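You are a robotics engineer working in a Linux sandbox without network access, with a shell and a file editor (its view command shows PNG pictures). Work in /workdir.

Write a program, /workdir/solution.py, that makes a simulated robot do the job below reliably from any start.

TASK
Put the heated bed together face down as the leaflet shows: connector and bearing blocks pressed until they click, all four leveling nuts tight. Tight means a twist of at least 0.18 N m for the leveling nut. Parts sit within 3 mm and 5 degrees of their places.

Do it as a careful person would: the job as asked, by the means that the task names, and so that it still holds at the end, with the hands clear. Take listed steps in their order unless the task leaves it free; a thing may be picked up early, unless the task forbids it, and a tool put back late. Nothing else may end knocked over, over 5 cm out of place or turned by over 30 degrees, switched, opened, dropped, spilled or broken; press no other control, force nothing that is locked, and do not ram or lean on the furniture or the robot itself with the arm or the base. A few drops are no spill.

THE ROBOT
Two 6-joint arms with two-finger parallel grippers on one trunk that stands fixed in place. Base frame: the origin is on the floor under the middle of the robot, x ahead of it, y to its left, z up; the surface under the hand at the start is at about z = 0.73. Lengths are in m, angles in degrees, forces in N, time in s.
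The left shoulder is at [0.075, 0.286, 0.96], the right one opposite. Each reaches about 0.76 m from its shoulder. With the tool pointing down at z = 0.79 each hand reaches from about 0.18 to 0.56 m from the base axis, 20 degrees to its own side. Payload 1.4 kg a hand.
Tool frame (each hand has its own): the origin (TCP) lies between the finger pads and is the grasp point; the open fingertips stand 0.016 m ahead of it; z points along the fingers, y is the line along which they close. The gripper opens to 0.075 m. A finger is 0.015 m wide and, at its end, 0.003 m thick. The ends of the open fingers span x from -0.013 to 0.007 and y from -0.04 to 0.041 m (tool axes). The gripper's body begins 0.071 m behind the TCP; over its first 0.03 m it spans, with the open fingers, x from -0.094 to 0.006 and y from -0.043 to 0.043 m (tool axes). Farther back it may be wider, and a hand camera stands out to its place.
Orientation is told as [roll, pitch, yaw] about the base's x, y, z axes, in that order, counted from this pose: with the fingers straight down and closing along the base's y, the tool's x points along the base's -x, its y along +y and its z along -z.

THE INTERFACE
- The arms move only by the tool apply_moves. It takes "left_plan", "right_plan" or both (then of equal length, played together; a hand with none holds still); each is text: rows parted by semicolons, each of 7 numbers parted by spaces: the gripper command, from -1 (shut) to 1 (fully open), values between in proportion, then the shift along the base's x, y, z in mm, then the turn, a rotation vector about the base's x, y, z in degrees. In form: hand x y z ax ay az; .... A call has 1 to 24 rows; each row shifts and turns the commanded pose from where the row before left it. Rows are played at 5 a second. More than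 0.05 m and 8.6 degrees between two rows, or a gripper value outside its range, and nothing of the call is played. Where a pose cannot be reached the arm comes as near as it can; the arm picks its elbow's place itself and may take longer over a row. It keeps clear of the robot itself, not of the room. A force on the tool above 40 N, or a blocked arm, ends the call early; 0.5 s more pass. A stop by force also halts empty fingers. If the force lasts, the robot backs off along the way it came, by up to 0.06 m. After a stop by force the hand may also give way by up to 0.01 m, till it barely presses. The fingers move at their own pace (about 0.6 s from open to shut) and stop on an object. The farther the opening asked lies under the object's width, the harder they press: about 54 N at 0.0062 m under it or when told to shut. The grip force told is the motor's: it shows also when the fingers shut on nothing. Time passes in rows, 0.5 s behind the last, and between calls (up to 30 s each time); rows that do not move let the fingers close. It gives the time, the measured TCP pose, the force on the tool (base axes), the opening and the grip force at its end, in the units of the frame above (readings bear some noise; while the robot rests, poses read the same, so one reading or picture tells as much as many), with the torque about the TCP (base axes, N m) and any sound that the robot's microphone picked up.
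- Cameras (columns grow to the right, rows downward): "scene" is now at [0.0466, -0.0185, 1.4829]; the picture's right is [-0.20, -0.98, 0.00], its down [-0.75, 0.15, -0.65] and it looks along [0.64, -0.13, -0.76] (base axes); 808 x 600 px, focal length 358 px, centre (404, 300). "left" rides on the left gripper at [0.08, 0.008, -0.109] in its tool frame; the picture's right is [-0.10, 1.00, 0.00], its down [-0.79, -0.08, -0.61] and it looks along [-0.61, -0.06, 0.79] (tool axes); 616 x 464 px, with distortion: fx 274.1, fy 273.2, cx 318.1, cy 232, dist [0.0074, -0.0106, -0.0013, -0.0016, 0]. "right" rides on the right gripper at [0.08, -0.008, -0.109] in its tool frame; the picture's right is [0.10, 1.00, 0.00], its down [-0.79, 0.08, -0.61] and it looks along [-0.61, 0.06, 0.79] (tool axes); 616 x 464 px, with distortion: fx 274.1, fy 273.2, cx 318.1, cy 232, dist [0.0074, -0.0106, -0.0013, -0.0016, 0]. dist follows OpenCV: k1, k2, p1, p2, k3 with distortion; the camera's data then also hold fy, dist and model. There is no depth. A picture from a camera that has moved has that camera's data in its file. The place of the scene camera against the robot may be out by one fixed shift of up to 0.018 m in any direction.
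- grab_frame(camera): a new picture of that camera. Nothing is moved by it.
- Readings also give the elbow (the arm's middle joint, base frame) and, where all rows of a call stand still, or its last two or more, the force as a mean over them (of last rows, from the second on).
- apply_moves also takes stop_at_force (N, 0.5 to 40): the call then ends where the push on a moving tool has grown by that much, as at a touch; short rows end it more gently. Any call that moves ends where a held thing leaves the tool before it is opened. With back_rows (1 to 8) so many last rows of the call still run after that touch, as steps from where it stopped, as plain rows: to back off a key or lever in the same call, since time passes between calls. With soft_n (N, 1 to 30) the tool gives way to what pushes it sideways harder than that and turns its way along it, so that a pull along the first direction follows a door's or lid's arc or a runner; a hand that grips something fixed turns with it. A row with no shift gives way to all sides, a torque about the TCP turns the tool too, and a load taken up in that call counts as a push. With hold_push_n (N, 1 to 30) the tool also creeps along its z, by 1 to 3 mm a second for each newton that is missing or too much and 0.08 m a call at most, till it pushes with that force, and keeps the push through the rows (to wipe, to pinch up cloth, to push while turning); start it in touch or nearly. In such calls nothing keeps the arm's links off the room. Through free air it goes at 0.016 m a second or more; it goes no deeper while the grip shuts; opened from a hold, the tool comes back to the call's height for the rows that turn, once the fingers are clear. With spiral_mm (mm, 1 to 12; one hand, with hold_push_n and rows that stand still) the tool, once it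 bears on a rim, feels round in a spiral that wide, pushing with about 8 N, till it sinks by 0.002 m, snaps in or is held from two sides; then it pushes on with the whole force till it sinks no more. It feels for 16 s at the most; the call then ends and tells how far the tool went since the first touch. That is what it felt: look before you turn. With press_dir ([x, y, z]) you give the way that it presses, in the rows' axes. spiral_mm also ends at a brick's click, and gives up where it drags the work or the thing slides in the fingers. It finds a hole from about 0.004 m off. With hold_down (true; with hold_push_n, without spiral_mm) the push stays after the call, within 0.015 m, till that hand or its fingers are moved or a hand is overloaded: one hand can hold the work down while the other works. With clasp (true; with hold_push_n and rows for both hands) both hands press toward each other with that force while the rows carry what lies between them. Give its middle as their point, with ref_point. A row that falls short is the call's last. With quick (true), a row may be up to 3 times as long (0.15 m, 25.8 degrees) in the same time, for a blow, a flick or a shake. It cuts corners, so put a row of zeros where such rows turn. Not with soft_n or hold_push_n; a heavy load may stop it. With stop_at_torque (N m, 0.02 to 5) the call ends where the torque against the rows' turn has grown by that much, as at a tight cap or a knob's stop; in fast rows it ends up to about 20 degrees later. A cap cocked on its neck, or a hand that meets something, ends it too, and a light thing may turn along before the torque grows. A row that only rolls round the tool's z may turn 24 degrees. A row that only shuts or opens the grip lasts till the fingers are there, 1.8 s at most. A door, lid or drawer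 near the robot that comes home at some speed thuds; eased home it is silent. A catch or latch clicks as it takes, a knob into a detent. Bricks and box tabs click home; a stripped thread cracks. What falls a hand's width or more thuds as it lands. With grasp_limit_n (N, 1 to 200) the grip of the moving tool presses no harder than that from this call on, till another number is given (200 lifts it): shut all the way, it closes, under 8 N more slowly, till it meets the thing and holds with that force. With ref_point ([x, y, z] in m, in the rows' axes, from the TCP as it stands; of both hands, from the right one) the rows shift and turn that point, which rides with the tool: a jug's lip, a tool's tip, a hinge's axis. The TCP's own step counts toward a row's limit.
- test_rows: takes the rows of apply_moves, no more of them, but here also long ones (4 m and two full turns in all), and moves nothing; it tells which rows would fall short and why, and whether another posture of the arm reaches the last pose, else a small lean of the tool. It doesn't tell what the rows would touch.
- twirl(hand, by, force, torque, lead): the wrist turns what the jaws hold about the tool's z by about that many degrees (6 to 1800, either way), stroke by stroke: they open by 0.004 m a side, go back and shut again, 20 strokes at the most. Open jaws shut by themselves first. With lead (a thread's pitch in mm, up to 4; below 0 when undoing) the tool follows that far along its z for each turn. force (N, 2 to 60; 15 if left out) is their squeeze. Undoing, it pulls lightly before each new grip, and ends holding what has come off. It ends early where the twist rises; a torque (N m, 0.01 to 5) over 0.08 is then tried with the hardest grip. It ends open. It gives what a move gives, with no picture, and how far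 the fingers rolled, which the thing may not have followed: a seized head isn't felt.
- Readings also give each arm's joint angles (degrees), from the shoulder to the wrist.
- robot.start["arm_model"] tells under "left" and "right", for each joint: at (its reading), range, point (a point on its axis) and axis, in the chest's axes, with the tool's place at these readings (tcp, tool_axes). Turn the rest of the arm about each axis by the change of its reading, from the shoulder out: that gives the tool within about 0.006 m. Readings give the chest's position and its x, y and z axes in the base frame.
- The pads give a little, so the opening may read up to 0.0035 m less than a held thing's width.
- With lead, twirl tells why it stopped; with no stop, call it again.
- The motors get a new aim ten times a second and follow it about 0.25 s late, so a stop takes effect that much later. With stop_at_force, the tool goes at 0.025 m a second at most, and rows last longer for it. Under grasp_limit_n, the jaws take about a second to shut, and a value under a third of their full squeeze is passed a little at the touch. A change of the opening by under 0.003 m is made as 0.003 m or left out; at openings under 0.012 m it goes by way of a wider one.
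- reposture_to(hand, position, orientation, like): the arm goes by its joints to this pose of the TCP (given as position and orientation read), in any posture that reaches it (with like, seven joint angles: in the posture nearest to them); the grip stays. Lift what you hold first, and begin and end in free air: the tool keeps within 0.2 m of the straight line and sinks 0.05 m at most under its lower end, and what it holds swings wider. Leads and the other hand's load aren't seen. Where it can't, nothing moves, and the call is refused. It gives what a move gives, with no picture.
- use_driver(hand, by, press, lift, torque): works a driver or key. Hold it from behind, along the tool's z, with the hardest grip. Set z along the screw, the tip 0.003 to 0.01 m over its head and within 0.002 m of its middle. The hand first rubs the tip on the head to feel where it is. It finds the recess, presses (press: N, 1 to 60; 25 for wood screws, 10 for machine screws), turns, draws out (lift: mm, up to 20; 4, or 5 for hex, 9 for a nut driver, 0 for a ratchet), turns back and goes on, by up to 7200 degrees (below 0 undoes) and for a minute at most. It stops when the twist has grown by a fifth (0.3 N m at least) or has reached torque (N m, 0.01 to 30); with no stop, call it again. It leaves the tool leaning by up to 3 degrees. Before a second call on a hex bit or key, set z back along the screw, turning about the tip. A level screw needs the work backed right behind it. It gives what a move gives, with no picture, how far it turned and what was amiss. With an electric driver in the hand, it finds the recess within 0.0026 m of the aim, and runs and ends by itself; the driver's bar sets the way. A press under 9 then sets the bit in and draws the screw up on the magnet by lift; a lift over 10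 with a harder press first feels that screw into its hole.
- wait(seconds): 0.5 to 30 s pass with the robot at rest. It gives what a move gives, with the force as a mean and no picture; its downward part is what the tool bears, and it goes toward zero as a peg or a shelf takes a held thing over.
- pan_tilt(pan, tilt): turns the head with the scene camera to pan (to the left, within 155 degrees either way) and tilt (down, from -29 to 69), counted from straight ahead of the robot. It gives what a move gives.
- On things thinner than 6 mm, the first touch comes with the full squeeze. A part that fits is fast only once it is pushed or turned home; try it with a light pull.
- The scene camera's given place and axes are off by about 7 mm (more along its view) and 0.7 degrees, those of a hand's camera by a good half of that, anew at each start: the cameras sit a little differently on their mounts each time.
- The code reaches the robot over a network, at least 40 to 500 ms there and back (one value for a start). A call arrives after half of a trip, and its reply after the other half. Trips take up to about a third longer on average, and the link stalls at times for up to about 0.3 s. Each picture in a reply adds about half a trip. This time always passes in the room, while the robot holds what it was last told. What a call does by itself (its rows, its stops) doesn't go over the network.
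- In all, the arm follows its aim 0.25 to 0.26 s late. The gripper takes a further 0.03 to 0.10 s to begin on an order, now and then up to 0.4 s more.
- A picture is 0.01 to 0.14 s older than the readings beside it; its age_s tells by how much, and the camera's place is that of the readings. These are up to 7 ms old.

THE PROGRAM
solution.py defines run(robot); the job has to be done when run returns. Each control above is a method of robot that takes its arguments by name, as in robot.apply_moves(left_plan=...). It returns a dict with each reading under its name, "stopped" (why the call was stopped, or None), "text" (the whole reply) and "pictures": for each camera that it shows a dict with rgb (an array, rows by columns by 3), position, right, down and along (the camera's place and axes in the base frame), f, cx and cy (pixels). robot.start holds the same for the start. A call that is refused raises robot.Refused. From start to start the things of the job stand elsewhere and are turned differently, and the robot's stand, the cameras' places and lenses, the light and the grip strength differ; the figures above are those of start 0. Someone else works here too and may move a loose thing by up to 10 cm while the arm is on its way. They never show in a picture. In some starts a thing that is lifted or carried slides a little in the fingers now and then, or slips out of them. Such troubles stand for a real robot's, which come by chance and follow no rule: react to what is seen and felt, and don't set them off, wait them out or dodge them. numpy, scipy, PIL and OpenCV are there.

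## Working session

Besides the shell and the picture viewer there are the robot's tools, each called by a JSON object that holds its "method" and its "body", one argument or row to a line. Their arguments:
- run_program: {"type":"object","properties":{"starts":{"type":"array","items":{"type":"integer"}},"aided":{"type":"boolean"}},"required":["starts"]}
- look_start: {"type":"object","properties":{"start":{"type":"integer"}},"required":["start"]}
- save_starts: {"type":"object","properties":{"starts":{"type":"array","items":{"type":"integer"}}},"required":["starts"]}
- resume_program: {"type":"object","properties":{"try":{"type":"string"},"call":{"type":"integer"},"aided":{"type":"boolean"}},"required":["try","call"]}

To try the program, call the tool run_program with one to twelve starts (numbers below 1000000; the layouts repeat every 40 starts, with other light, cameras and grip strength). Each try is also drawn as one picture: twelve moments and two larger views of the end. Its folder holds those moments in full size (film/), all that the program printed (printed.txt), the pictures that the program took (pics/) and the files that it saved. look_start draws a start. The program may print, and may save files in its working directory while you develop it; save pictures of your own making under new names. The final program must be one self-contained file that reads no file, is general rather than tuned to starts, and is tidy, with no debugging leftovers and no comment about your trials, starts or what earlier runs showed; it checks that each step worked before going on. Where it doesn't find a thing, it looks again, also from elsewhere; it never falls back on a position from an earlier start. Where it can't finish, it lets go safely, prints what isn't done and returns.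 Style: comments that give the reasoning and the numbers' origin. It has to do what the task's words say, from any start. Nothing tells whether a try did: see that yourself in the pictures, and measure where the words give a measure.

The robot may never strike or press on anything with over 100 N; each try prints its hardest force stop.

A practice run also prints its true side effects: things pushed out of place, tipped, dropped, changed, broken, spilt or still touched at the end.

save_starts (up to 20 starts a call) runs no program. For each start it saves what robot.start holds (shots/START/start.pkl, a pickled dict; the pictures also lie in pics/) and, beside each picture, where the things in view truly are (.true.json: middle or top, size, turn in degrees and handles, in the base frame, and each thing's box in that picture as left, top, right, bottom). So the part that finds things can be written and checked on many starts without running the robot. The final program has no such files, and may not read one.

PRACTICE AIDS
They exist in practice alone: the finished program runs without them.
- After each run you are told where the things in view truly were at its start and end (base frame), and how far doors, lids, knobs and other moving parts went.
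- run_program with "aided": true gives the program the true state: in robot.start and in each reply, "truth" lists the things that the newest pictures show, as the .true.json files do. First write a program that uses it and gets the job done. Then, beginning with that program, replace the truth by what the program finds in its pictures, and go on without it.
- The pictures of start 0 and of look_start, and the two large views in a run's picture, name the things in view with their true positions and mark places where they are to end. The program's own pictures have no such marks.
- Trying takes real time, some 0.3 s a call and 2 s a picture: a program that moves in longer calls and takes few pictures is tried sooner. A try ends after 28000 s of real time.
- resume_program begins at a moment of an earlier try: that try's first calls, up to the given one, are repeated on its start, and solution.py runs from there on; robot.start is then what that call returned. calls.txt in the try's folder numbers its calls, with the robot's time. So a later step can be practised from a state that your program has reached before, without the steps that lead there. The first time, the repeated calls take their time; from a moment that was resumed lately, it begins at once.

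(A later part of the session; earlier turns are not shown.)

```bash
cd /workdir; cat src/30_plate.py src/40_finding.py
```

```text
# ---------------------------------------------------------------------------
# The plate as a gauge. Its bright rim is a square of known size, so each picture
# of it tells where the camera is. A Kalman filter learns from that both where the
# plate lies and by how much each arm's readings are off.
# ---------------------------------------------------------------------------

RIM_HALF = 74 * MM  # to the middle of the bright line, which is 2 mm wide
RIM_OUT = np.repeat([rot_z(k * np.pi / 2)[:, 0] for k in range(4)], 48, axis=0)
RIM_ALONG = np.cross(UP, RIM_OUT)
RIM = RIM_OUT * RIM_HALF + RIM_ALONG * np.tile(np.linspace(-70, 70, 48), 4)[:, None] * MM
# What the arm's model leaves unexplained in a camera's pose.
POSE_NOISE = np.diag([(0.2 * MM) ** 2] * 3 + [rad(0.08) ** 2] * 3)


def plate_contrast(view, poses, sigma):
    """For poses of the plate in the camera's axes: how far it is colourless inside and board or table outside."""
    green, value = view.greenness(), view.rgb.max(2)
    board = ramp(green, 0.05, 0.15)
    level = np.median(value[green > 0.15]) if (green > 0.15).any() else 100.0
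    ground = blurred(np.maximum(board, ramp(value / level, 1.0, 1.3)).astype(np.float32), sigma)
    rim, out = RIM[2::4], RIM_OUT[2::4]
    points = np.vstack([rim - 5 * MM * out, rim + 7 * MM * out - 6 * MM * UP])
    pixels = view.lens(points @ poses[:, :3, :3].transpose(0, 2, 1) + poses[:, None, :3, 3])
    seen, level = view.shows(pixels), sample(ground, pixels)
    return ((level[:, len(rim):] - level[:, :len(rim)]) * (seen[:, len(rim):] & seen[:, :len(rim)])).mean(1)


def search_plate(view):
    """The plate's pose, but for quarter turns, from a picture of the whole table; and how clearly it shows."""
    def best(xs, ys, turns):
        poses = np.array([pose(rot_z(turn), (x, y, PLATE_Z)) for turn in turns for x in xs for y in ys])
        scores = plate_contrast(view, inverse(view.pose) @ poses, 1.5)
        return poses[scores.argmax()], scores.max()

    T, _ = best(np.arange(0.25, 0.78, 0.01), np.arange(-0.4, 0.4, 0.01), rad(np.arange(0, 90, 10)))
    near = np.arange(-5, 6) * 2 * MM
    return best(T[0, 3] + near, T[1, 3] + near, heading(T) + rad(np.arange(-8, 9, 2)))


def socket_side(view, T):
    """A score for each quarter turn of T: the white lettering lies opposite the white socket."""
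    x, y = np.meshgrid(np.arange(-28, 28.1, 1.0), np.arange(50, 66, 1.0))
    strip = np.stack([x, y, 0 * x], -1).reshape(-1, 3) * MM
    ends = np.abs(strip[:, 0]) > 18 * MM
    white, scores = view.rgb.min(2), []
    for k in range(4):
        turned = T @ pose(rot_z(k * np.pi / 2))
        socket = sample(white, view.project(apply(turned, strip + 6 * MM * UP)))
        letters = sample(white, view.project(apply(turned, -strip)))
        scores.append(socket[~ends].mean() - socket[ends].mean() + letters[ends].mean())
    return np.array(scores)


def rim_points(view, T, reach, hidden):
    """Looks for the bright line within reach (pixels) of where T puts it: model points, pixels, normals."""
    pixels = view.lens(apply(T, RIM))
    normals = unit(view.lens(apply(T, RIM + MM * RIM_ALONG)) - pixels) @ [[0, -1], [1, 0]]
    across = ((view.lens(apply(T, RIM + MM * RIM_OUT)) - pixels) * normals).sum(1)
    normals *= np.sign(across)[:, None]
    s = np.arange(-reach - 7, reach + 7.01, 0.25)
    profiles = sample(view.rgb[..., ::2].min(2), pixels[:, None] + normals[:, None] * s[:, None], cv2.INTER_CUBIC)
    slope = np.gradient(cv2.GaussianBlur(profiles, (9, 1), 1.5), axis=1)
    half = np.round(np.clip(np.abs(across), 0.9, 5) * 4).astype(int)[:, None]
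    middles, rows = np.flatnonzero(np.abs(s) <= reach), np.arange(len(RIM))[:, None]
    strength = np.minimum(slope[rows, middles - half], -1.5 * slope[rows, middles + half])
    middle, offset = middles[strength.argmax(1)][:, None], 0
    for sign in (1, -1):  # the line's middle lies halfway between its rising and its falling flank
        window = middle - sign * half + np.arange(-3, 4)
        peak = window[rows, (sign * slope[rows, window]).argmax(1)[:, None]]
        a, b, c = (sign * slope[rows, peak + np.arange(-1, 2)]).T
        offset += (s[peak[:, 0]] + 0.25 * np.clip(0.5 * (a - c) / np.minimum(a - 2 * b + c, -1e-6), -1, 1)) / 2
    visible = view.shows(pixels) & ~hidden
    found = visible & (strength.max(1) > 1)
    return RIM[found], (pixels + normals * offset[:, None])[found], normals[found], visible.sum()


def fit_pose(expected, doubt, step, groups, sigma, rounds=3):
    """Robust Gauss-Newton for the small motion of a thing from its expected pose, with covariance doubt.
    groups: (view, camera from outer axes, model points, pixels, normals). Gives motion, covariance, residuals."""
    prior = np.linalg.inv(doubt)
    for _ in range(rounds):
        T, rows, gaps = moved(expected, step), [], []
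        for view, into, points, pixels, normals in groups:
            arms = points @ T[:3, :3].T
            local = apply(into, arms + T[:3, 3])
            gaps.append(((view.lens(local) - pixels) * normals).sum(1))
            n = normals * view.focal / local[:, 2:]
            pull = np.c_[n, -(n * local[:, :2]).sum(1) / local[:, 2]] @ into[:3, :3]
            rows.append(np.hstack([pull, np.cross(arms, pull)]))
        J, gaps = np.vstack(rows), np.concatenate(gaps)
        weights = (0.7 * sigma * (1 + (gaps / sigma) ** 2)) ** -2
        covariance = np.linalg.inv(J.T @ (J * weights[:, None]) + prior)
        step = step - covariance @ (J.T @ (weights * gaps) + prior @ step)
    return step, covariance, gaps


def draw_plate(view, expected, doubt):
    """Where the plate is too uncertain to look for a thin line: draws poses, and narrows down on those that
    fit the colours. Gives the plate's motion from its expected pose."""
    random, step, spread = np.random.default_rng(0), np.zeros(6), doubt
    for sigma in (8, 6, 4, 3, 2, 2):
        steps = step + random.normal(size=(600, 6)) @ np.linalg.cholesky(spread * 2).T
        scores = plate_contrast(view, np.array([moved(expected, s) for s in steps]), sigma)
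        scores -= 0.002 * (steps @ np.linalg.inv(doubt) * steps).sum(1)
        elite = steps[np.argsort(-scores)[:25]]
        step, spread = elite.mean(0), np.cov(elite.T) + 0.02 * spread
    return step


def rim_hidden(T, covers):
    """The rim points that the camera sees at under 15 degrees (they glare) or behind one of the covers,
    which are (shape, pose on the plate). T: the plate in the camera's axes."""
    eye = inverse(T)[:3, 3]
    hidden = unit(eye - RIM)[:, 2] < math.sin(rad(15))
    for shape, place in covers:
        hidden |= shape.hides(apply(inverse(place), RIM), apply(inverse(place), eye), 1.5 * MM)
    return hidden


def fit_plate(view, expected, doubt, covers, carriage, step, widest):
    """Fits the rim, beginning at that motion from its expected pose (camera's axes). A carriage that is in place
    hides much of the rim but is as good a gauge itself; carriage is its pose on the plate, or None. Gives the
    motion, its covariance, and the numbers of edge points that agree and that should be visible."""
    hidden = rim_hidden(moved(expected, step), covers)
    sight = carriage is not None and Sight(view, CARRIAGE, [c for c in covers if c[0] is not CARRIAGE.shape])
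    for reach, sigma in ((widest, 0.4 * widest), (0.6 * widest, 0.2 * widest), (3, 0.7), (2, 0.35)):
        *found, visible = rim_points(view, moved(expected, step), reach, hidden)
        groups = [(view, np.eye(4), *found)]
        if sight:  # its edges are less sharp, so every second point will do
            view.pose = inverse(moved(expected, step))
            points, pixels, normals = (a[::2] for a in sight.edge_points(carriage, reach)[2:])
            groups.append((view, np.eye(4), apply(carriage, points), pixels, normals))
            visible += len(points)
        step, covariance, gaps = fit_pose(expected, doubt, step, groups, sigma)
    return step, covariance, (np.abs(gaps) < np.where(np.arange(len(gaps)) < len(found[0]), 0.5, 0.8)).sum(), visible


class Gauge:
    """The filter. Its state: the errors of the left arm, of the right arm, and the plate's x, y and turn."""

    def __init__(self, arms, plate):
        self.arms, self.plate = arms, plate
        self.forget()

    def forget(self):
        self.covariance = np.diag(np.r_[ARM_DOUBT, ARM_DOUBT, 0, 0, 0] ** 2)
        self.loosen(12 * MM, rad(3))

    def loosen(self, shift, turn):
        """The plate may have been moved by about that much."""
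        self.covariance[-3:, -3:] += np.diag([shift ** 2, shift ** 2, turn ** 2])

    def update(self, arm, view, covers=(), carriage=None, strained=False):
        """Learns from a hand camera's picture and sets the picture's pose. Gives the number of edge points that
        were used: 0 if too few are in view, None if the plate is not where it should be."""
        def seen_from_camera(change):
            plate = moved(self.plate, np.array([change[-3], change[-2], 0, 0, 0, change[-1]]))
            return inverse(arm.camera(view.state, arm.errors + change[:30])) @ plate

        expected = seen_from_camera(np.zeros(33))
        first = 30 * SIDES.index(arm.side)
        C = np.zeros((6, 63))
        C[:, np.r_[first:first + 30, 60:63]] = np.transpose(
            [difference(seen_from_camera(change), expected) for change in np.eye(33) * 1e-6]) / 1e-6
        lever = np.eye(6)  # the camera's own small turns show as shifts of the plate
        lever[:3, 3:] = np.cross(expected[:3, 3] - (0, 0, 0.13), np.eye(3))
        doubt = C @ self.covariance @ C.T + lever @ POSE_NOISE @ lever.T * (60 if strained else 1)
        view.pose = self.plate @ inverse(expected)
        in_view = (view.shows(view.lens(apply(expected, RIM))) & ~rim_hidden(expected, covers)).sum()
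        if carriage is not None:
            in_view += view.shows(view.lens(apply(expected @ carriage, CARRIAGE.shape.points))).sum() // 5
        if in_view < 30 or norm(expected[:3, 3]) > 0.5:
            return 0
        blur = math.sqrt(np.trace(doubt[:3, :3])) * view.focal[0] / norm(expected[:3, 3])  # in pixels
        fit = functools.partial(fit_plate, view, expected, doubt, covers, carriage)
        fits = [fit(np.zeros(6), np.clip(3 * blur, 4, 10))]
        if blur > 3 and fits[0][2] < max(0.8 * fits[0][3], 100):
            fits.append(fit(draw_plate(view, expected, doubt), 10))
        step, covariance, agree, visible = max(fits, key=lambda result: result[2])
        P(arm.side, arm.reply['time'], 'S' * strained, carriage is not None, in_view, agree, visible, 'blur', blur, 'chi', step @ np.linalg.solve(doubt, step), mmdeg(step), file='gauge')  #D
        if agree < max(0.5 * visible, 15) or step @ np.linalg.solve(doubt, step) > 90:
            view.pose = self.plate @ inverse(expected)
            return None
        if strained:
            view.pose = self.plate @ inverse(moved(expected, step))
            return agree
        gain = self.covariance @ C.T @ np.linalg.inv(doubt)
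        change = gain @ step
        self.covariance -= gain @ (doubt - covariance) @ gain.T
        self.covariance = (self.covariance + self.covariance.T) / 2
        for i, side in enumerate(SIDES):
            self.arms[side].errors += change[30 * i:30 * i + 30]
        self.plate = moved(self.plate, np.array([change[-3], change[-2], 0, 0, 0, change[-1]]))
        view.pose = self.plate @ inverse(moved(expected, step))
        return agree


# ---------------------------------------------------------------------------
# Finding the parts: first as spots in a view from above that is put together
# from several pictures, then exactly, by fitting their edges.
# ---------------------------------------------------------------------------

CELL = 2.5 * MM
MAP_X, MAP_Y = np.meshgrid(np.arange(0.17, 0.84, CELL), np.arange(-0.6, 0.6, CELL), indexing="ij")


def from_above(views, heights, images):
    """Lays images(view), a list of them, onto the table's map and averages over the views, the sharper ones
    counting more. Gives the maps, and where any view saw the table."""
    points = np.stack([MAP_X, MAP_Y, heights + 0 * MAP_X], -1).astype(np.float32)
    total, weights = 0, 0
    for view in views:
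        pixels, ray = view.project(points).astype(np.float32), view.eye - points
        distance = np.linalg.norm(ray, axis=-1)
        weight = view.shows(pixels) * (ray[..., 2] / distance) ** 3 / distance
        total = total + np.array([sample(image.astype(np.float32), pixels) for image in images(view)]) * weight
        weights = weights + weight
    return (total / np.maximum(weights, 1e-9)).astype(np.float32), weights > 0.2


def outline_match(image, shape, turns, band):
    """The pose on the map where the image is highest in a band within the shape's outline and lowest in one
    around it, and that contrast."""
    n = int((shape.radius + band) / CELL) + 2
    best, cells = (-np.inf, None), np.stack(np.mgrid[-n:n + 1, -n:n + 1], -1).reshape(-1, 2) * CELL
    for turn in turns:
        points = np.c_[cells, np.full(len(cells), shape.corners[:, 2].min() + 2 * MM)] @ rot_z(turn)
        inside = (shape.distance(points) < 0).reshape(2 * n + 1, -1).astype(np.uint8)
        square = np.ones((2 * round(band / CELL) + 1,) * 2, np.uint8)
        inner, outer = inside - cv2.erode(inside, square), cv2.dilate(inside, square) - inside
        scores = cv2.filter2D(image, -1, (inner / inner.sum() - outer / outer.sum()).astype(np.float32))
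        i = np.unravel_index(scores.argmax(), scores.shape)
        best = max(best, (scores[i], pose(rot_z(turn), (MAP_X[i], MAP_Y[i], BOARD_Z))), key=lambda b: b[0])
    return best[::-1]


def find_board(views):
    (green,), _ = from_above(views, BOARD_Z, lambda view: [ramp(view.greenness(), 0.05, 0.15)])
    T, _ = outline_match(green, BOARD, rad(np.arange(0, 180, 4)), 25 * MM)
    T, contrast = outline_match(green, BOARD, heading(T) + rad(np.arange(-4, 4.1, 0.4)), 8 * MM)
    if contrast < 0.3:
        raise Trouble("the work board is not to be seen")
    return T if T[0, 1] > 0 else T @ pose(rot_z(np.pi))


def ground(board, points):
    """The height of the board or the table under these points."""
    local = apply(inverse(board), points)
    return np.where((np.abs(local[..., :2]) < BOARD_HALF).all(-1), BOARD_Z, TABLE_Z)


def spots(views, board, kinds):
    """For each kind, the places that have its colour and size, as (strength, point), the clearest first."""
    def images(view):
        red, blue, light = view.colours
        return [view.tint(kind) for kind in kinds] + [ramp(blue + 0.15 * red, 0.1, -0.2) * ramp(red, 0.3, 0.5), light]

    def disc(image, inner, outer):
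        distance = np.hypot(*np.mgrid[-16:17, -16:17]) * CELL
        kernel = ((distance >= inner) & (distance < outer)).astype(np.float32)
        return cv2.filter2D(image, -1, kernel / kernel.sum())

    heights = ground(board, np.stack([MAP_X, MAP_Y, 0 * MAP_X], -1)) + 10 * MM
    (*maps, brass, light), seen = from_above(views, heights, images)
    # Just behind the board stands the leaflet, with pictures of all the parts.
    local = apply(inverse(board), np.stack([MAP_X, MAP_Y, 0 * MAP_X], -1))
    seen &= local[..., 1] < 0.185
    found = {}
    for kind, image in zip(kinds, maps):
        if kind is CARRIAGE:
            T, contrast = outline_match(image * seen, kind.shape, rad(np.arange(0, 180, 5)), 10 * MM)
            found[kind] = [(contrast, T[:3, 3] + 12 * MM * UP)]
            continue
        around = disc(image, 1.3 * kind.spot, 2 * kind.spot)
        strength = disc(image, 0, kind.spot) - 1.5 * around
        if kind is NUT:  # shadows are dark, too, but have no brass in the middle
            strength = (strength + around) * ramp(disc(brass, 0, 7 * MM) - disc(brass, 9 * MM, 16 * MM), -0.03, 0.1)
        if kind is CONNECTOR:  # on the white table only its shading gives it away
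            even = cv2.medianBlur(np.clip(light * 100 + 128, 0, 255).astype(np.uint8), 21) / 100 - 1.28
            uneven = np.minimum(np.abs(light - even), 0.3).astype(np.float32)
            shading = disc(uneven, 0, 1.3 * kind.spot) - disc(uneven, 2 * kind.spot, 3 * kind.spot)
            strength = np.maximum(strength, 4 * shading * ramp(disc(image, 0, 1.5 * kind.spot), 0.5, 0.8))
        strength = strength * seen
        peaks = np.argwhere((strength >= cv2.dilate(strength, np.ones((11, 11)))) & (strength > 0.08))
        found[kind] = sorted(((strength[i, j], np.array([MAP_X[i, j], MAP_Y[i, j], heights[i, j]])) for i, j in peaks),
                             key=lambda spot: -spot[0])
    return found


class Sight:
    """One picture, prepared for fitting one kind of part. blockers: (shape, pose) of what may hide it."""

    def __init__(self, view, kind, blockers=()):
        self.view, self.shape, self.blockers = view, kind.shape, blockers
        self.tint = view.tint(kind, 0.8).astype(np.float32)
        self.near_tint = 0.3 + 0.7 * cv2.dilate(self.tint, np.ones((5, 5)))
        smooth = blurred(view.rgb, 0.6)
        self.slopes = [cv2.Sobel(smooth, -1, dx, 1 - dx, scale=1 / 8) for dx in (1, 0)]

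    def edges(self, T):
        """The edge points in sight, with their pixels and normals; and which lie on the outline, where the
        normal points outwards."""
        view, eye = self.view, apply(inverse(T), self.view.eye)
        points, tangents = self.shape.edges(eye)
        world = apply(T, points)
        pixels = view.project(world)
        keep = view.shows(pixels) & ~self.shape.hides(points, eye, -0.15 * MM)
        for shape, place in self.blockers:
            keep &= ~shape.hides(apply(inverse(place), world), apply(inverse(place), view.eye), -0.3 * MM)
        points, tangents, pixels = points[keep], tangents[keep], pixels[keep]
        rays = unit(points - eye)
        sideways = unit(np.cross(rays, tangents))
        normals = unit(view.project(apply(T, points + 0.1 * MM * tangents)) - pixels) @ [[0, -1], [1, 0]]
        normals *= np.sign(((view.project(apply(T, points + 0.1 * MM * sideways)) - pixels) * normals).sum(1))[:, None]
        left, right = (self.shape.hides(points + s * MM * sideways + 0.2 * rays, eye, 0) for s in (1, -1))
        normals[left & ~right] *= -1
        return points, pixels, normals, left != right

    def crossing(self, pixels, normals):
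        """How strongly the colour changes across these edges and not along them, 0 to 1."""
        gx, gy = (sample(slope, pixels) for slope in self.slopes)
        nx, ny = normals[..., :1], normals[..., 1:]
        across, along = np.linalg.norm(gx * nx + gy * ny, axis=-1), np.linalg.norm(gx * ny - gy * nx, axis=-1)
        return np.maximum(across - along, 0) / (across + 12) * sample(self.near_tint, pixels)

    def match(self, T, shifts):
        """How well the part at T fits the picture for each of these shifts in pixels, about 0 to 1."""
        _, pixels, normals, outline = self.edges(T)
        if outline.sum() < 8:
            return np.zeros(len(shifts))
        if len(shifts) > 1:
            pixels, normals, outline = (a[::len(a) // 70 + 1] for a in (pixels, normals, outline))
        at = pixels + shifts[:, None]
        inside, outside = (sample(self.tint, (at + s * normals)[:, outline]) for s in (-2.5, 2.5))
        return self.crossing(at, normals).mean(1) + 0.3 * (inside - 0.7 * outside).mean(1)

    def score(self, T):
        return self.match(T, np.zeros((1, 2)))[0]

    def edge_points(self, T, reach):
        """For each edge point, the clearest change of colour within reach pixels; as a group for fit_pose."""
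        points, pixels, normals, _ = self.edges(T)
        s = np.arange(-reach - 0.75, reach + 0.76, 0.25)
        at = pixels[:, None] + normals[:, None] * s[:, None]
        profiles = sample(self.view.rgb, at, cv2.INTER_CUBIC)
        slope = np.linalg.norm(profiles[:, 4:] - profiles[:, :-4], axis=2)
        a, b, c = slope[:, :-2], slope[:, 1:-1], slope[:, 2:]
        worth = ((b >= a) & (b > c) & (b > 7)) * np.sqrt(b) * np.exp(-(s[3:-3] / reach) ** 2)
        worth = worth * sample(self.near_tint, at[:, 3:-3])
        pick = np.arange(len(points)), worth.argmax(1)
        offset = s[3:-3][pick[1]] + 0.125 * (a - c)[pick] / np.minimum((a - 2 * b + c)[pick], -1e-6)
        found = worth[pick] > 0
        targets = pixels + normals * offset[:, None]
        return self.view, inverse(self.view.pose), points[found], targets[found], normals[found]


def refine(sights, expected, doubt, start=None, reaches=(4, 3, 2, 1.5, 1.5)):
    """The pose that fits the edges best, given its expected value and covariance (about the part's middle);
    and how well it fits."""
    middle = pose(p=sights[0].shape.centre)
    step = np.zeros(6) if start is None else difference(start @ middle, expected @ middle)
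    for reach in reaches:
        T = moved(expected @ middle, step) @ inverse(middle)
        groups = [sight.edge_points(T, reach) for sight in sights]
        groups = [(view, into, points - middle[:3, 3], *rest) for view, into, points, *rest in groups]
        step, _, _ = fit_pose(expected @ middle, doubt, step, groups, reach / 3, rounds=2)
    T = moved(expected @ middle, step) @ inverse(middle)
    return T, np.mean([sight.score(T) for sight in sights])


def spread(shift, turn, axes=np.eye(3), lever=np.zeros(3)):
    """A pose's covariance from its doubts along and about these axes, in mm and degrees.
    lever: from the point about which the thing turns to its middle."""
    A = np.kron(np.eye(2), axes)
    A[:3, 3:] = np.cross(axes.T, lever).T
    return A @ np.diag(np.r_[np.multiply(shift, (MM,) * 3), rad(np.multiply(turn, (1,) * 3))] ** 2) @ A.T


def likely_poses(sights, turns, point, reach, count):
    """Tries the part in each of these turns within reach of the point. Gives the best few poses."""
    centre, tried = sights[0].shape.centre, []
    for R in turns:
        T, score = pose(R, point - R @ centre), 0
        normal, wanted = np.diag([1e-3, 1e-3, 0.02]), np.zeros(3)  # with one picture, the height stays
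        for sight in sights:
            size = sight.view.pixel_size(point)
            steps = np.arange(-reach / size, reach / size + 1, 2)
            shifts = np.stack(np.meshgrid(steps, steps), -1).reshape(-1, 2)
            scores = sight.match(T, shifts)
            score += scores.max()
            J = (sight.view.project(point + MM * np.eye(3)) - sight.view.project(point)).T / MM * size
            normal, wanted = normal + J.T @ J, wanted + J.T @ shifts[scores.argmax()] * size
        tried.append((score, shifted(T, np.linalg.solve(normal, wanted))))
    best = []
    for _, T in sorted(tried, key=lambda t: -t[0]):
        if len(best) < count and all(norm(difference(T, other)[3:]) > rad(16) for other in best):
            best.append(T)
    return best


def board_edge(board, point):
    """How far the point lies outside the board's nearest edge, and that edge's outward direction."""
    local = apply(inverse(board), point)[:2]
    beyond = np.abs(local) - BOARD_HALF
    axis = beyond.argmax()
    return beyond[axis], board[:3, axis] * np.sign(local[axis])


def laid_flat(kind, T):
    """T turned about the part's middle into the rest that it is within 7 degrees of; None if there is none."""
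    for rest in kind.rests:
        up = T[:3, :3] @ rest[2]
        if not kind.period and abs(rest[2, 2]) < 0.5:  # a round part may lie on any line of its side
            up = unit(UP - T[:3, 2] * T[2, 2])
        if angle_between(up, UP) < rad(7):
            return turned(T, turn_onto(up, UP), apply(T, kind.shape.centre))
    return None


def headings(kind, rest, step):
    """The turns about the vertical that make a difference to a part that lies this way."""
    span = kind.period if abs(rest[2, 2]) > 0.99 else np.pi if kind in (SHORT_SPACER, TALL_SPACER) else 2 * np.pi
    return np.arange(0, max(span - 1e-6, 1e-6), step)


def sunk(kind, T, board):
    """Whether the part would stick in the board or the table, by more than both are known to."""
    points = apply(T, kind.shape.points)
    inside = (np.abs(apply(inverse(board), points)[:, :2]) < BOARD_HALF - 6 * MM).all(1)
    return (points[:, 2] < np.where(inside, BOARD_Z, TABLE_Z) - 4 * MM).any()


def fit_part(kind, views, board, point, blockers, thorough):
    """The pose of a part that lies near the point, and how well that fits the pictures. Parts lie flat or lean
    on the board's edge; thorough also tries further from the point, and leaning any way."""
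    sights, leans = [Sight(view, kind, blockers) for view in views], [np.eye(3)]
    beyond, outward = board_edge(board, point)
    if thorough:
        leans += [rot(rot_z(a)[0] * rad(27)) for a in rad(np.arange(0, 360, 72))]
    elif abs(beyond) < kind.shape.radius + 6 * MM and kind is not CARRIAGE:
        leans += [rot(np.cross(UP, outward) * rad(lean)) for lean in (18, 36)]
    step, fits = min(rad(15), 4 * MM / kind.shape.radius) * (1.5 if thorough else 1), []
    for rests in (kind.rests[:1], kind.rests[1:]):  # the other rests are tried unless upright fits beyond doubt
        turns = [lean @ rot_z(turn) @ rest for rest in rests for turn in headings(kind, rest, step) for lean in leans]
        if turns and not any(score > 0.8 for _, score in fits):
            starts = likely_poses(sights, turns, point, (22 if thorough else 11) * MM, 5)
            for T, score in (refine(sights, start, spread(4, 12)) for start in starts):
                fits.append((T, score * (0.6 if sunk(kind, T, board) else 1)))
    T, score = max(fits, key=lambda fit: fit[1])
    flat = laid_flat(kind, T)
    if flat is None:
        return T, score
    # What all but lies flat does lie flat, and then the fit has only three unknowns.
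    sink = ground(board, apply(flat, kind.shape.centre)) - lowest(kind, flat)
    flat = shifted(flat, sink * UP * (abs(sink) < 2.5 * MM))
    level = refine(sights, flat, spread((2, 2, 0.7), (0.3, 0.3, 5)), reaches=(2, 1.5, 1.5))
    return level if level[1] > 0.85 * score else (T, score)
```

```bash
cd /workdir; cat src/50_moves.py src/60_cell.py src/65_survey.py
```

```text
# ---------------------------------------------------------------------------
# Getting about. One arm works at a time while the other waits at its side.
# ---------------------------------------------------------------------------

# The assembly's top is at 0.795; nothing else on the table is as tall.
SAFE_Z = 0.812
# The plate that carries both arms: it reaches 0.16 m ahead, at a height of 0.89 m.
STAND_FRONT, STAND_HALF_WIDTH, STAND_TOP = 0.19, 0.47, 0.93
ARM_STAND = Shape([(0, 165, -450, 450, 880, 910)], step=100)


def tool_axes(azimuth, tilt, lean=0.0):
    """Fingers down with the camera looking towards azimuth, then tilted that way, then leaned sideways."""
    return rot_z(azimuth) @ rot_y(-tilt) @ rot_x(lean) @ POINTING_DOWN


def bearing(arm, point):
    return math.atan2(point[1] - ARM_BASE[arm.side][1], point[0] - ARM_BASE[arm.side][0])


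def hand_points(T, opening=FULL_OPENING):
    return apply(T, gripper_points(round(opening / MM))[0])


def hits_stand(points):
    return ((points[:, 0] < STAND_FRONT) & (np.abs(points[:, 1]) < STAND_HALF_WIDTH) & (points[:, 2] < STAND_TOP)).any()


def eased(n):
    """n shares of a way that begins and ends gently."""
    t = np.arange(1, n + 1) / n
    return 0.5 * t + 0.5 * t * t * (3 - 2 * t)


def straight(arm, goal, step=8 * MM, **options):
    """Takes the tool along a straight way, by about that step a row."""
    start = arm.tool()
    gap = difference(goal, start)
    n = int(max(norm(gap[:3]) / step, norm(gap[3:]) / rad(6))) + 1
    return arm.glide([arm.reach(moved(start, gap * t)) for t in eased(n)], **options)


def rise(arm, height):
    """Straight up as far as the reach allows."""
    start = arm.tool()
    way = [arm.solve(shifted(start, height * t * UP), -RESERVE) for t in eased(int(height / (8 * MM)) + 1)]
    arm.glide([arm.q] + [q for q in way if q is not None])


def travel(arm, q, load=np.zeros((0, 3))):
    """Goes to these joints over the top of everything. load: the corners of what is held, in the tool's axes."""
    points = np.vstack([gripper_points(round(arm.opening / MM))[0], load])

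    def lifted(q, z):
        """The shoulder is drawn back until the hand is high enough, which no reach can hinder."""
        for _ in range(4):
            T = arm.tool(arm.state(q))
            world = apply(T, points)
            short = max(z - world[:, 2].min(), 0.02 * hits_stand(world))
            if short < 2 * MM:
                break
            q = q - np.eye(6)[1] * short / max(0.2, norm((T[:3, 3] - ARM_BASE[arm.side])[:2]))
        return q

    def risen(q):
        """The way straight up from these joints to the safe height."""
        T = arm.tool(arm.state(q))
        height = SAFE_Z - apply(T, points)[:, 2].min()
        n = int(height / (15 * MM)) + 1 if height > 4 * MM else 0
        way = [arm.solve(shifted(T, UP * height * t), -RESERVE) for t in eased(n)]
        return [q] + [p for p in way if p is not None]

    up, down = risen(arm.q), risen(q)[::-1]
    gap = down[0] - up[-1]
    shift = difference(chain(arm.side, down[0])[0], chain(arm.side, up[-1])[0])
    n = int(max(np.abs(gap).max() / rad(6), norm(shift[:3]) / 0.03, norm(shift[3:]) / rad(6))) + 1
    across = [lifted(up[-1] + gap * t, SAFE_Z) for t in eased(n)]
    if not arm.glide(up[1:] + across + down[1:] + [q], free=True):
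        raise Trouble(f"the {arm.side} arm was stopped on its way: {arm.reply['stopped']}")
    if arm.adrift or (np.abs(arm.q - q) > 1.5 * LAG + rad(0.5)).any():
        arm.anchor(q)


def park(arm):
    """Beside the table's near corner, out of the scene camera's way and of the other arm's."""
    out = 1 if arm.side == "left" else -1
    q = arm.reach(pose(tool_axes(out * rad(15), 0), (0.29, out * 0.43, 0.96)))
    if np.abs(q - arm.q).max() > rad(5):
        travel(arm, q)


def viewpoints(arm, point, aside, least):
    """Joints and camera poses that show the point from the safe height and at least that far off, by the angle
    aside clear of the fingertips."""
    out = []
    for turn, tilt in itertools.product(rad(np.arange(-75, 76, 25)), rad(np.arange(-24, 41, 8))):
        T = pose(tool_axes(bearing(arm, point) + turn, tilt))
        eye = (T @ arm.mount)[:3, 3]
        ray = rot(T[:3, 1] * aside) @ unit(-eye)
        nearest = (SAFE_Z + 2 * MM - hand_points(T)[:, 2].min() + eye[2] - point[2]) / max(-ray[2], 0.05)
        for distance in max(nearest, least) + np.array([0, 0.04, 0.09]):
            there = shifted(T, point - distance * ray - eye)
            q = arm.solve(there)
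            if distance < 0.45 and q is not None and not hits_stand(hand_points(there)):
                out.append((q, there @ arm.mount))
                break
    return out


# ---------------------------------------------------------------------------
# The work place: what is where, and looking.
# ---------------------------------------------------------------------------

class Cell:
    def __init__(self, robot):
        self.robot = robot
        self.arms = {side: Arm(robot, side) for side in SIDES}
        self.gauge = self.board = self.working = None
        self.hold = None     # the part in a hand
        self.loose = []      # the parts that lie about
        self.doubtful = []   # those of them that have to be looked at anew
        self.mounted = []    # the parts that are in place, with their poses on the plate
        self.fixtures = []   # (shape, pose) of what else is in the way
        self.mishaps = []    # (arm, its tool's pose) at which something has gone wrong

    @property
    def plate(self):
        return self.gauge.plate

    def assembly(self, but=None):
        return [(PLATE, self.plate)] + [(p.kind.shape, self.plate @ p.pose) for p in self.mounted if p is not but]

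    def things(self, but=None):
        """(shape, pose) of all that is on the table."""
        loose = [(part.kind.shape, part.pose) for part in self.loose if part is not but]
        return [(BOARD, self.board), (LEAFLET, self.board)] + self.fixtures + self.assembly() + loose

    def nearer_arm(self, point):
        return self.arms["left" if point[1] > 0 else "right"]

    def use(self, arm):
        park(self.arms[SIDES[1 - SIDES.index(arm.side)]])
        self.working = arm
        return arm

    def scene(self):
        for arm in self.arms.values():
            park(arm)
        return View(self.robot.grab_frame(camera="scene")["pictures"]["scene"])

    def snap(self, arm):
        """A hand camera's picture, posed by the arm's model, with the hand's own outline marked."""
        view = View(self.robot.grab_frame(camera=arm.side)["pictures"][arm.side])
        view.arm, view.state, view.opening = arm, arm.state(), arm.opening
        self.mark_hand(view)
        return view

    def mark_hand(self, view):
        view.pose, view.tool = view.arm.camera(view.state), view.arm.tool(view.state)
        view.free[3:-3, 3:-3] = 1
        for side in (1, -1):
            view.cover(apply(view.tool, finger(view.opening, side) * MM), 3 if view.arm.calibrated else 14)
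        view.cover(apply(view.tool, np.array(list(itertools.product((-94, 8), (-45, 45), (-58, -75)))) * MM), 6)

    def spot_plate(self):
        """The plate's rough pose from the scene camera, which looks other ways if the plate does not show."""
        for pan, tilt in ((0, 60), (15, 50), (-15, 68)):
            self.robot.pan_tilt(pan=pan, tilt=tilt)
            view = self.scene()
            T, contrast = search_plate(view)
            if contrast > 0.35:
                return T @ pose(rot_z(socket_side(view, T).argmax() * np.pi / 2))
        raise Trouble("the bed plate is not to be seen")

    def settle_socket(self, views):
        scores = sum(socket_side(view, self.plate) for view in views)
        self.gauge.plate = self.plate @ pose(rot_z(scores.argmax() * np.pi / 2))

    def gauge_poses(self, arm):
        """Joints from which the plate is in view, drawn so that they differ as much as working poses do."""
        random, centre, out = np.random.default_rng(1), self.plate[:3, 3], []
        camera = View(self.robot.start["pictures"][arm.side])
        for _ in range(3000):
            turn, tilt, lean = rad(random.uniform((-80, -25, -25), (80, 35, 25)))
            place = np.r_[centre[:2] + random.uniform((-0.36, -0.33), (0.0, 0.33)), random.uniform(0.85, 0.95)]
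            T = pose(tool_axes(bearing(arm, place) + turn, tilt, lean), place)
            camera.pose = T @ arm.mount
            pixel = camera.project(centre)
            if 130 < pixel[0] < 490 and 60 < pixel[1] < 215 and norm(camera.eye - centre) < 0.4:
                q, points = arm.solve(T, rad(3)), hand_points(T)
                if q is not None and points[:, 2].min() > SAFE_Z + 0.02 and not hits_stand(points - (0.02, 0, 0.02)):
                    out.append(q)
        return out

    def calibrate(self):
        """Shows each camera the plate from nine poses, each as unlike the earlier ones as can be."""
        self.gauge, views = Gauge(self.arms, self.spot_plate()), []
        for arm in self.arms.values():
            poses, visited, good = np.array(self.gauge_poses(self.use(arm))), [], 0
            while good < 9:
                if len(visited) > 16 or not len(poses):
                    raise Trouble(f"the {arm.side} camera does not see the plate well enough")
                weights = (2, 1, 1, 1.5, 1.5, 0.7)  # for how far each joint ranges
                apart = [np.linalg.norm((poses - q) * weights, axis=1) for q in visited]
                worth = np.min(apart, axis=0) if visited else -np.linalg.norm(poses - poses.mean(0), axis=1) * 5
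                visited.append(poses[(worth - 0.15 * np.abs(poses - arm.q).max(1)).argmax()])
                travel(arm, visited[-1])
                views.append(self.snap(arm))
                good += bool(self.gauge.update(arm, views[-1]))
            arm.calibrated = True
        # The first pictures were weighed about a poor guess, so all are gone through once more.
        self.gauge.forget()
        for view in views:
            self.mark_hand(view)
            self.gauge.update(view.arm, view)
        for view in views:
            self.mark_hand(view)
        self.settle_socket(views)
        self.board = find_board(views)

    def look(self, arm, held=(), strained=False, at_plate=False):
        """A picture from where the arm is; the plate, if in view, sets it and the arm's model right.
        held: (shape, pose) of what is in the hand. strained: the arm bears on something, and so is bent.
        at_plate: the work is at the plate, which may therefore have been pushed."""
        view = self.snap(arm)
        covers = [(PLATE, pose(p=-2 * MM * UP))] + [(part.kind.shape, part.pose) for part in self.mounted]
        covers += [(shape, inverse(self.plate) @ T) for shape, T in held]
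        carriage = next((part.pose for part in self.mounted if part.kind is CARRIAGE), None)
        view.on_plate = self.gauge.update(arm, view, covers, carriage, strained)
        if view.on_plate is None and at_plate:
            before = self.gauge.covariance.copy()
            self.gauge.loosen(5 * MM, rad(4))
            view.on_plate = self.gauge.update(arm, view, covers, carriage, strained)
            if not view.on_plate:
                self.gauge.covariance = before
        return view

    def look_at(self, arm, point, earlier=(), distance=0.0):
        """A picture of the point from a side that the earlier pictures did not take: a close one, or from that
        distance one of all around it."""
        screens = [(shape, inverse(T)) for shape, T in self.assembly()
                   if shape.distance(apply(inverse(T), [point]))[0] > 4 * MM]

        def cost(option):
            q, eye = option[0], option[1][:3, 3]
            apart = min([angle_between(eye - point, view.eye - point) for view in earlier] + [rad(50)])
            hidden = any(shape.hides(apply(T, [point]), apply(T, eye), 3 * MM)[0] for shape, T in screens)
            slant = abs(angle_between(eye - point, UP) - rad(20 if distance else 35))
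            return norm(eye - point) + 0.1 * slant - 0.3 * apart + 0.03 * norm(q - arm.q) + 0.3 * hidden

        for aside in rad([22, 8] if distance else [8, 28]):
            options = viewpoints(arm, point, aside, distance)
            if options:
                travel(self.use(arm), min(options, key=cost)[0])
                return self.look(arm)
        raise Trouble(f"the {arm.side} camera cannot be brought near {point.round(2)}")

    def check_plate(self):
        """Makes sure where the plate lies, even if it has been moved far."""
        for shift, turn in ((3, 3), (12, 8), (12, 3)):
            anew = (shift, turn) == (12, 3)
            if anew:
                T = self.spot_plate()
                quarters = round((heading(self.plate) - heading(T)) / (np.pi / 2))
                self.gauge.plate = T @ pose(rot_z(quarters * np.pi / 2))
            self.gauge.loosen(shift * MM, rad(turn))
            views, centre = [], self.plate[:3, 3]
            for _ in range(2):
                views.append(self.look_at(self.nearer_arm(centre), centre, views, 0.26))
            if all(view.on_plate for view in views):
                if anew and not self.mounted:
                    self.settle_socket(views)
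                return
        raise Trouble("the bed plate is not to be made out")


# ---------------------------------------------------------------------------
# Keeping track of the loose parts, which may also be dropped or moved by others.
# ---------------------------------------------------------------------------

FITS = 0.38  # a part's edges match with 0.5 to 1, anything else with under 0.2


def missing(cell, kind):
    return kind.count - sum(part.kind is kind for part in cell.loose + cell.mounted)


def known_parts(cell):
    return cell.loose + [Part(part.kind, cell.plate @ part.pose) for part in cell.mounted]


def examine(cell, kind, point, thorough=False):
    """Looks closely at the point from two sides. If that leaves a doubt, or with thorough shows nothing, also from
    a third. A part of this kind that is there is entered among the loose ones and returned."""
    arm = cell.nearer_arm(point)
    blockers = [(shape, T) for shape, T in cell.assembly() if norm(T[:3, 3] - point) < shape.radius + 0.06]
    views = [cell.look_at(arm, point)]
    for last in (False, True):
        views.append(cell.look_at(arm, point, views))
        T, score = fit_part(kind, views, cell.board, point, blockers, last)
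        part = Part(kind, T)
        P('examine', kind.name, last, score, point * 1e3, part.centre * 1e3, 'tilt', deg(angle_between(T[:3, 2], UP)), truth_gap(cell, part)); shot(views[-1], kind, T, f'ex {score:.2f}')  #D
        if any(p.kind is kind and norm(p.centre - part.centre) < 10 * MM for p in known_parts(cell)):
            return None
        if score > (FITS if last else FITS + 0.1):
            cell.loose.append(part)
            if kind is CARRIAGE and not cell.fixtures:
                cell.fixtures.append((RAILS, T))
            return part
        if score < 0.22 and not thorough:
            break
    return None


def overview(cell, attempt):
    """Three wide pictures of each half of the board and what lies round it; at each attempt from elsewhere."""
    random, views = np.random.default_rng(attempt), []
    for out, arm in zip((-1, 1), cell.arms.values()):
        for x, y in ((0.08, -0.14), (0.31, -0.13), (0.2, 0.08)):
            point = apply(cell.board, np.r_[(out * x, y) + random.uniform(-0.06, 0.06, 2) * (attempt > 0), 0])
            point[0] = max(point[0], 0.28)
            if viewpoints(arm, point, rad(22), 0.3):
                views.append(cell.look_at(arm, point, distance=0.3))
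    return views


def survey(cell, attempts=2):
    """Brings the list of loose parts up to date. Parts that still show where they were are taken as unmoved."""
    for attempt in range(len(cell.mishaps), len(cell.mishaps) + attempts):
        kinds = [kind for kind in KINDS if sum(part.kind is kind for part in cell.mounted) < kind.count]
        found = spots(overview(cell, attempt), cell.board, kinds) if kinds else {}
        for kind, candidates in found.items():
            places = [point for _, point in candidates]
            P('spots', kind.name, [(round(float(s), 2), *(p[:2] * 1e3).round().astype(int).tolist()) for s, p in candidates[:kind.count + 2]])  #D
            for part in [part for part in cell.loose if part.kind is kind]:
                if part in cell.doubtful or all(norm((point - part.centre)[:2]) > 15 * MM for point in places):
                    cell.loose.remove(part)
                    places.insert(0, part.centre)
            misses = []
            for point in places:
                taken = [p for p in known_parts(cell) if norm((p.centre - point)[:2]) < (p.kind.spot or 0.02) + 5 * MM]
                if missing(cell, kind) and len(misses) < 4 and not taken:
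                    if all(norm(point - other) > 10 * MM for other in misses):
                        if not examine(cell, kind, point, thorough=attempt > 0):
                            misses.append(point)
        cell.doubtful = []
        if not any(missing(cell, kind) for kind in KINDS):
            return
```

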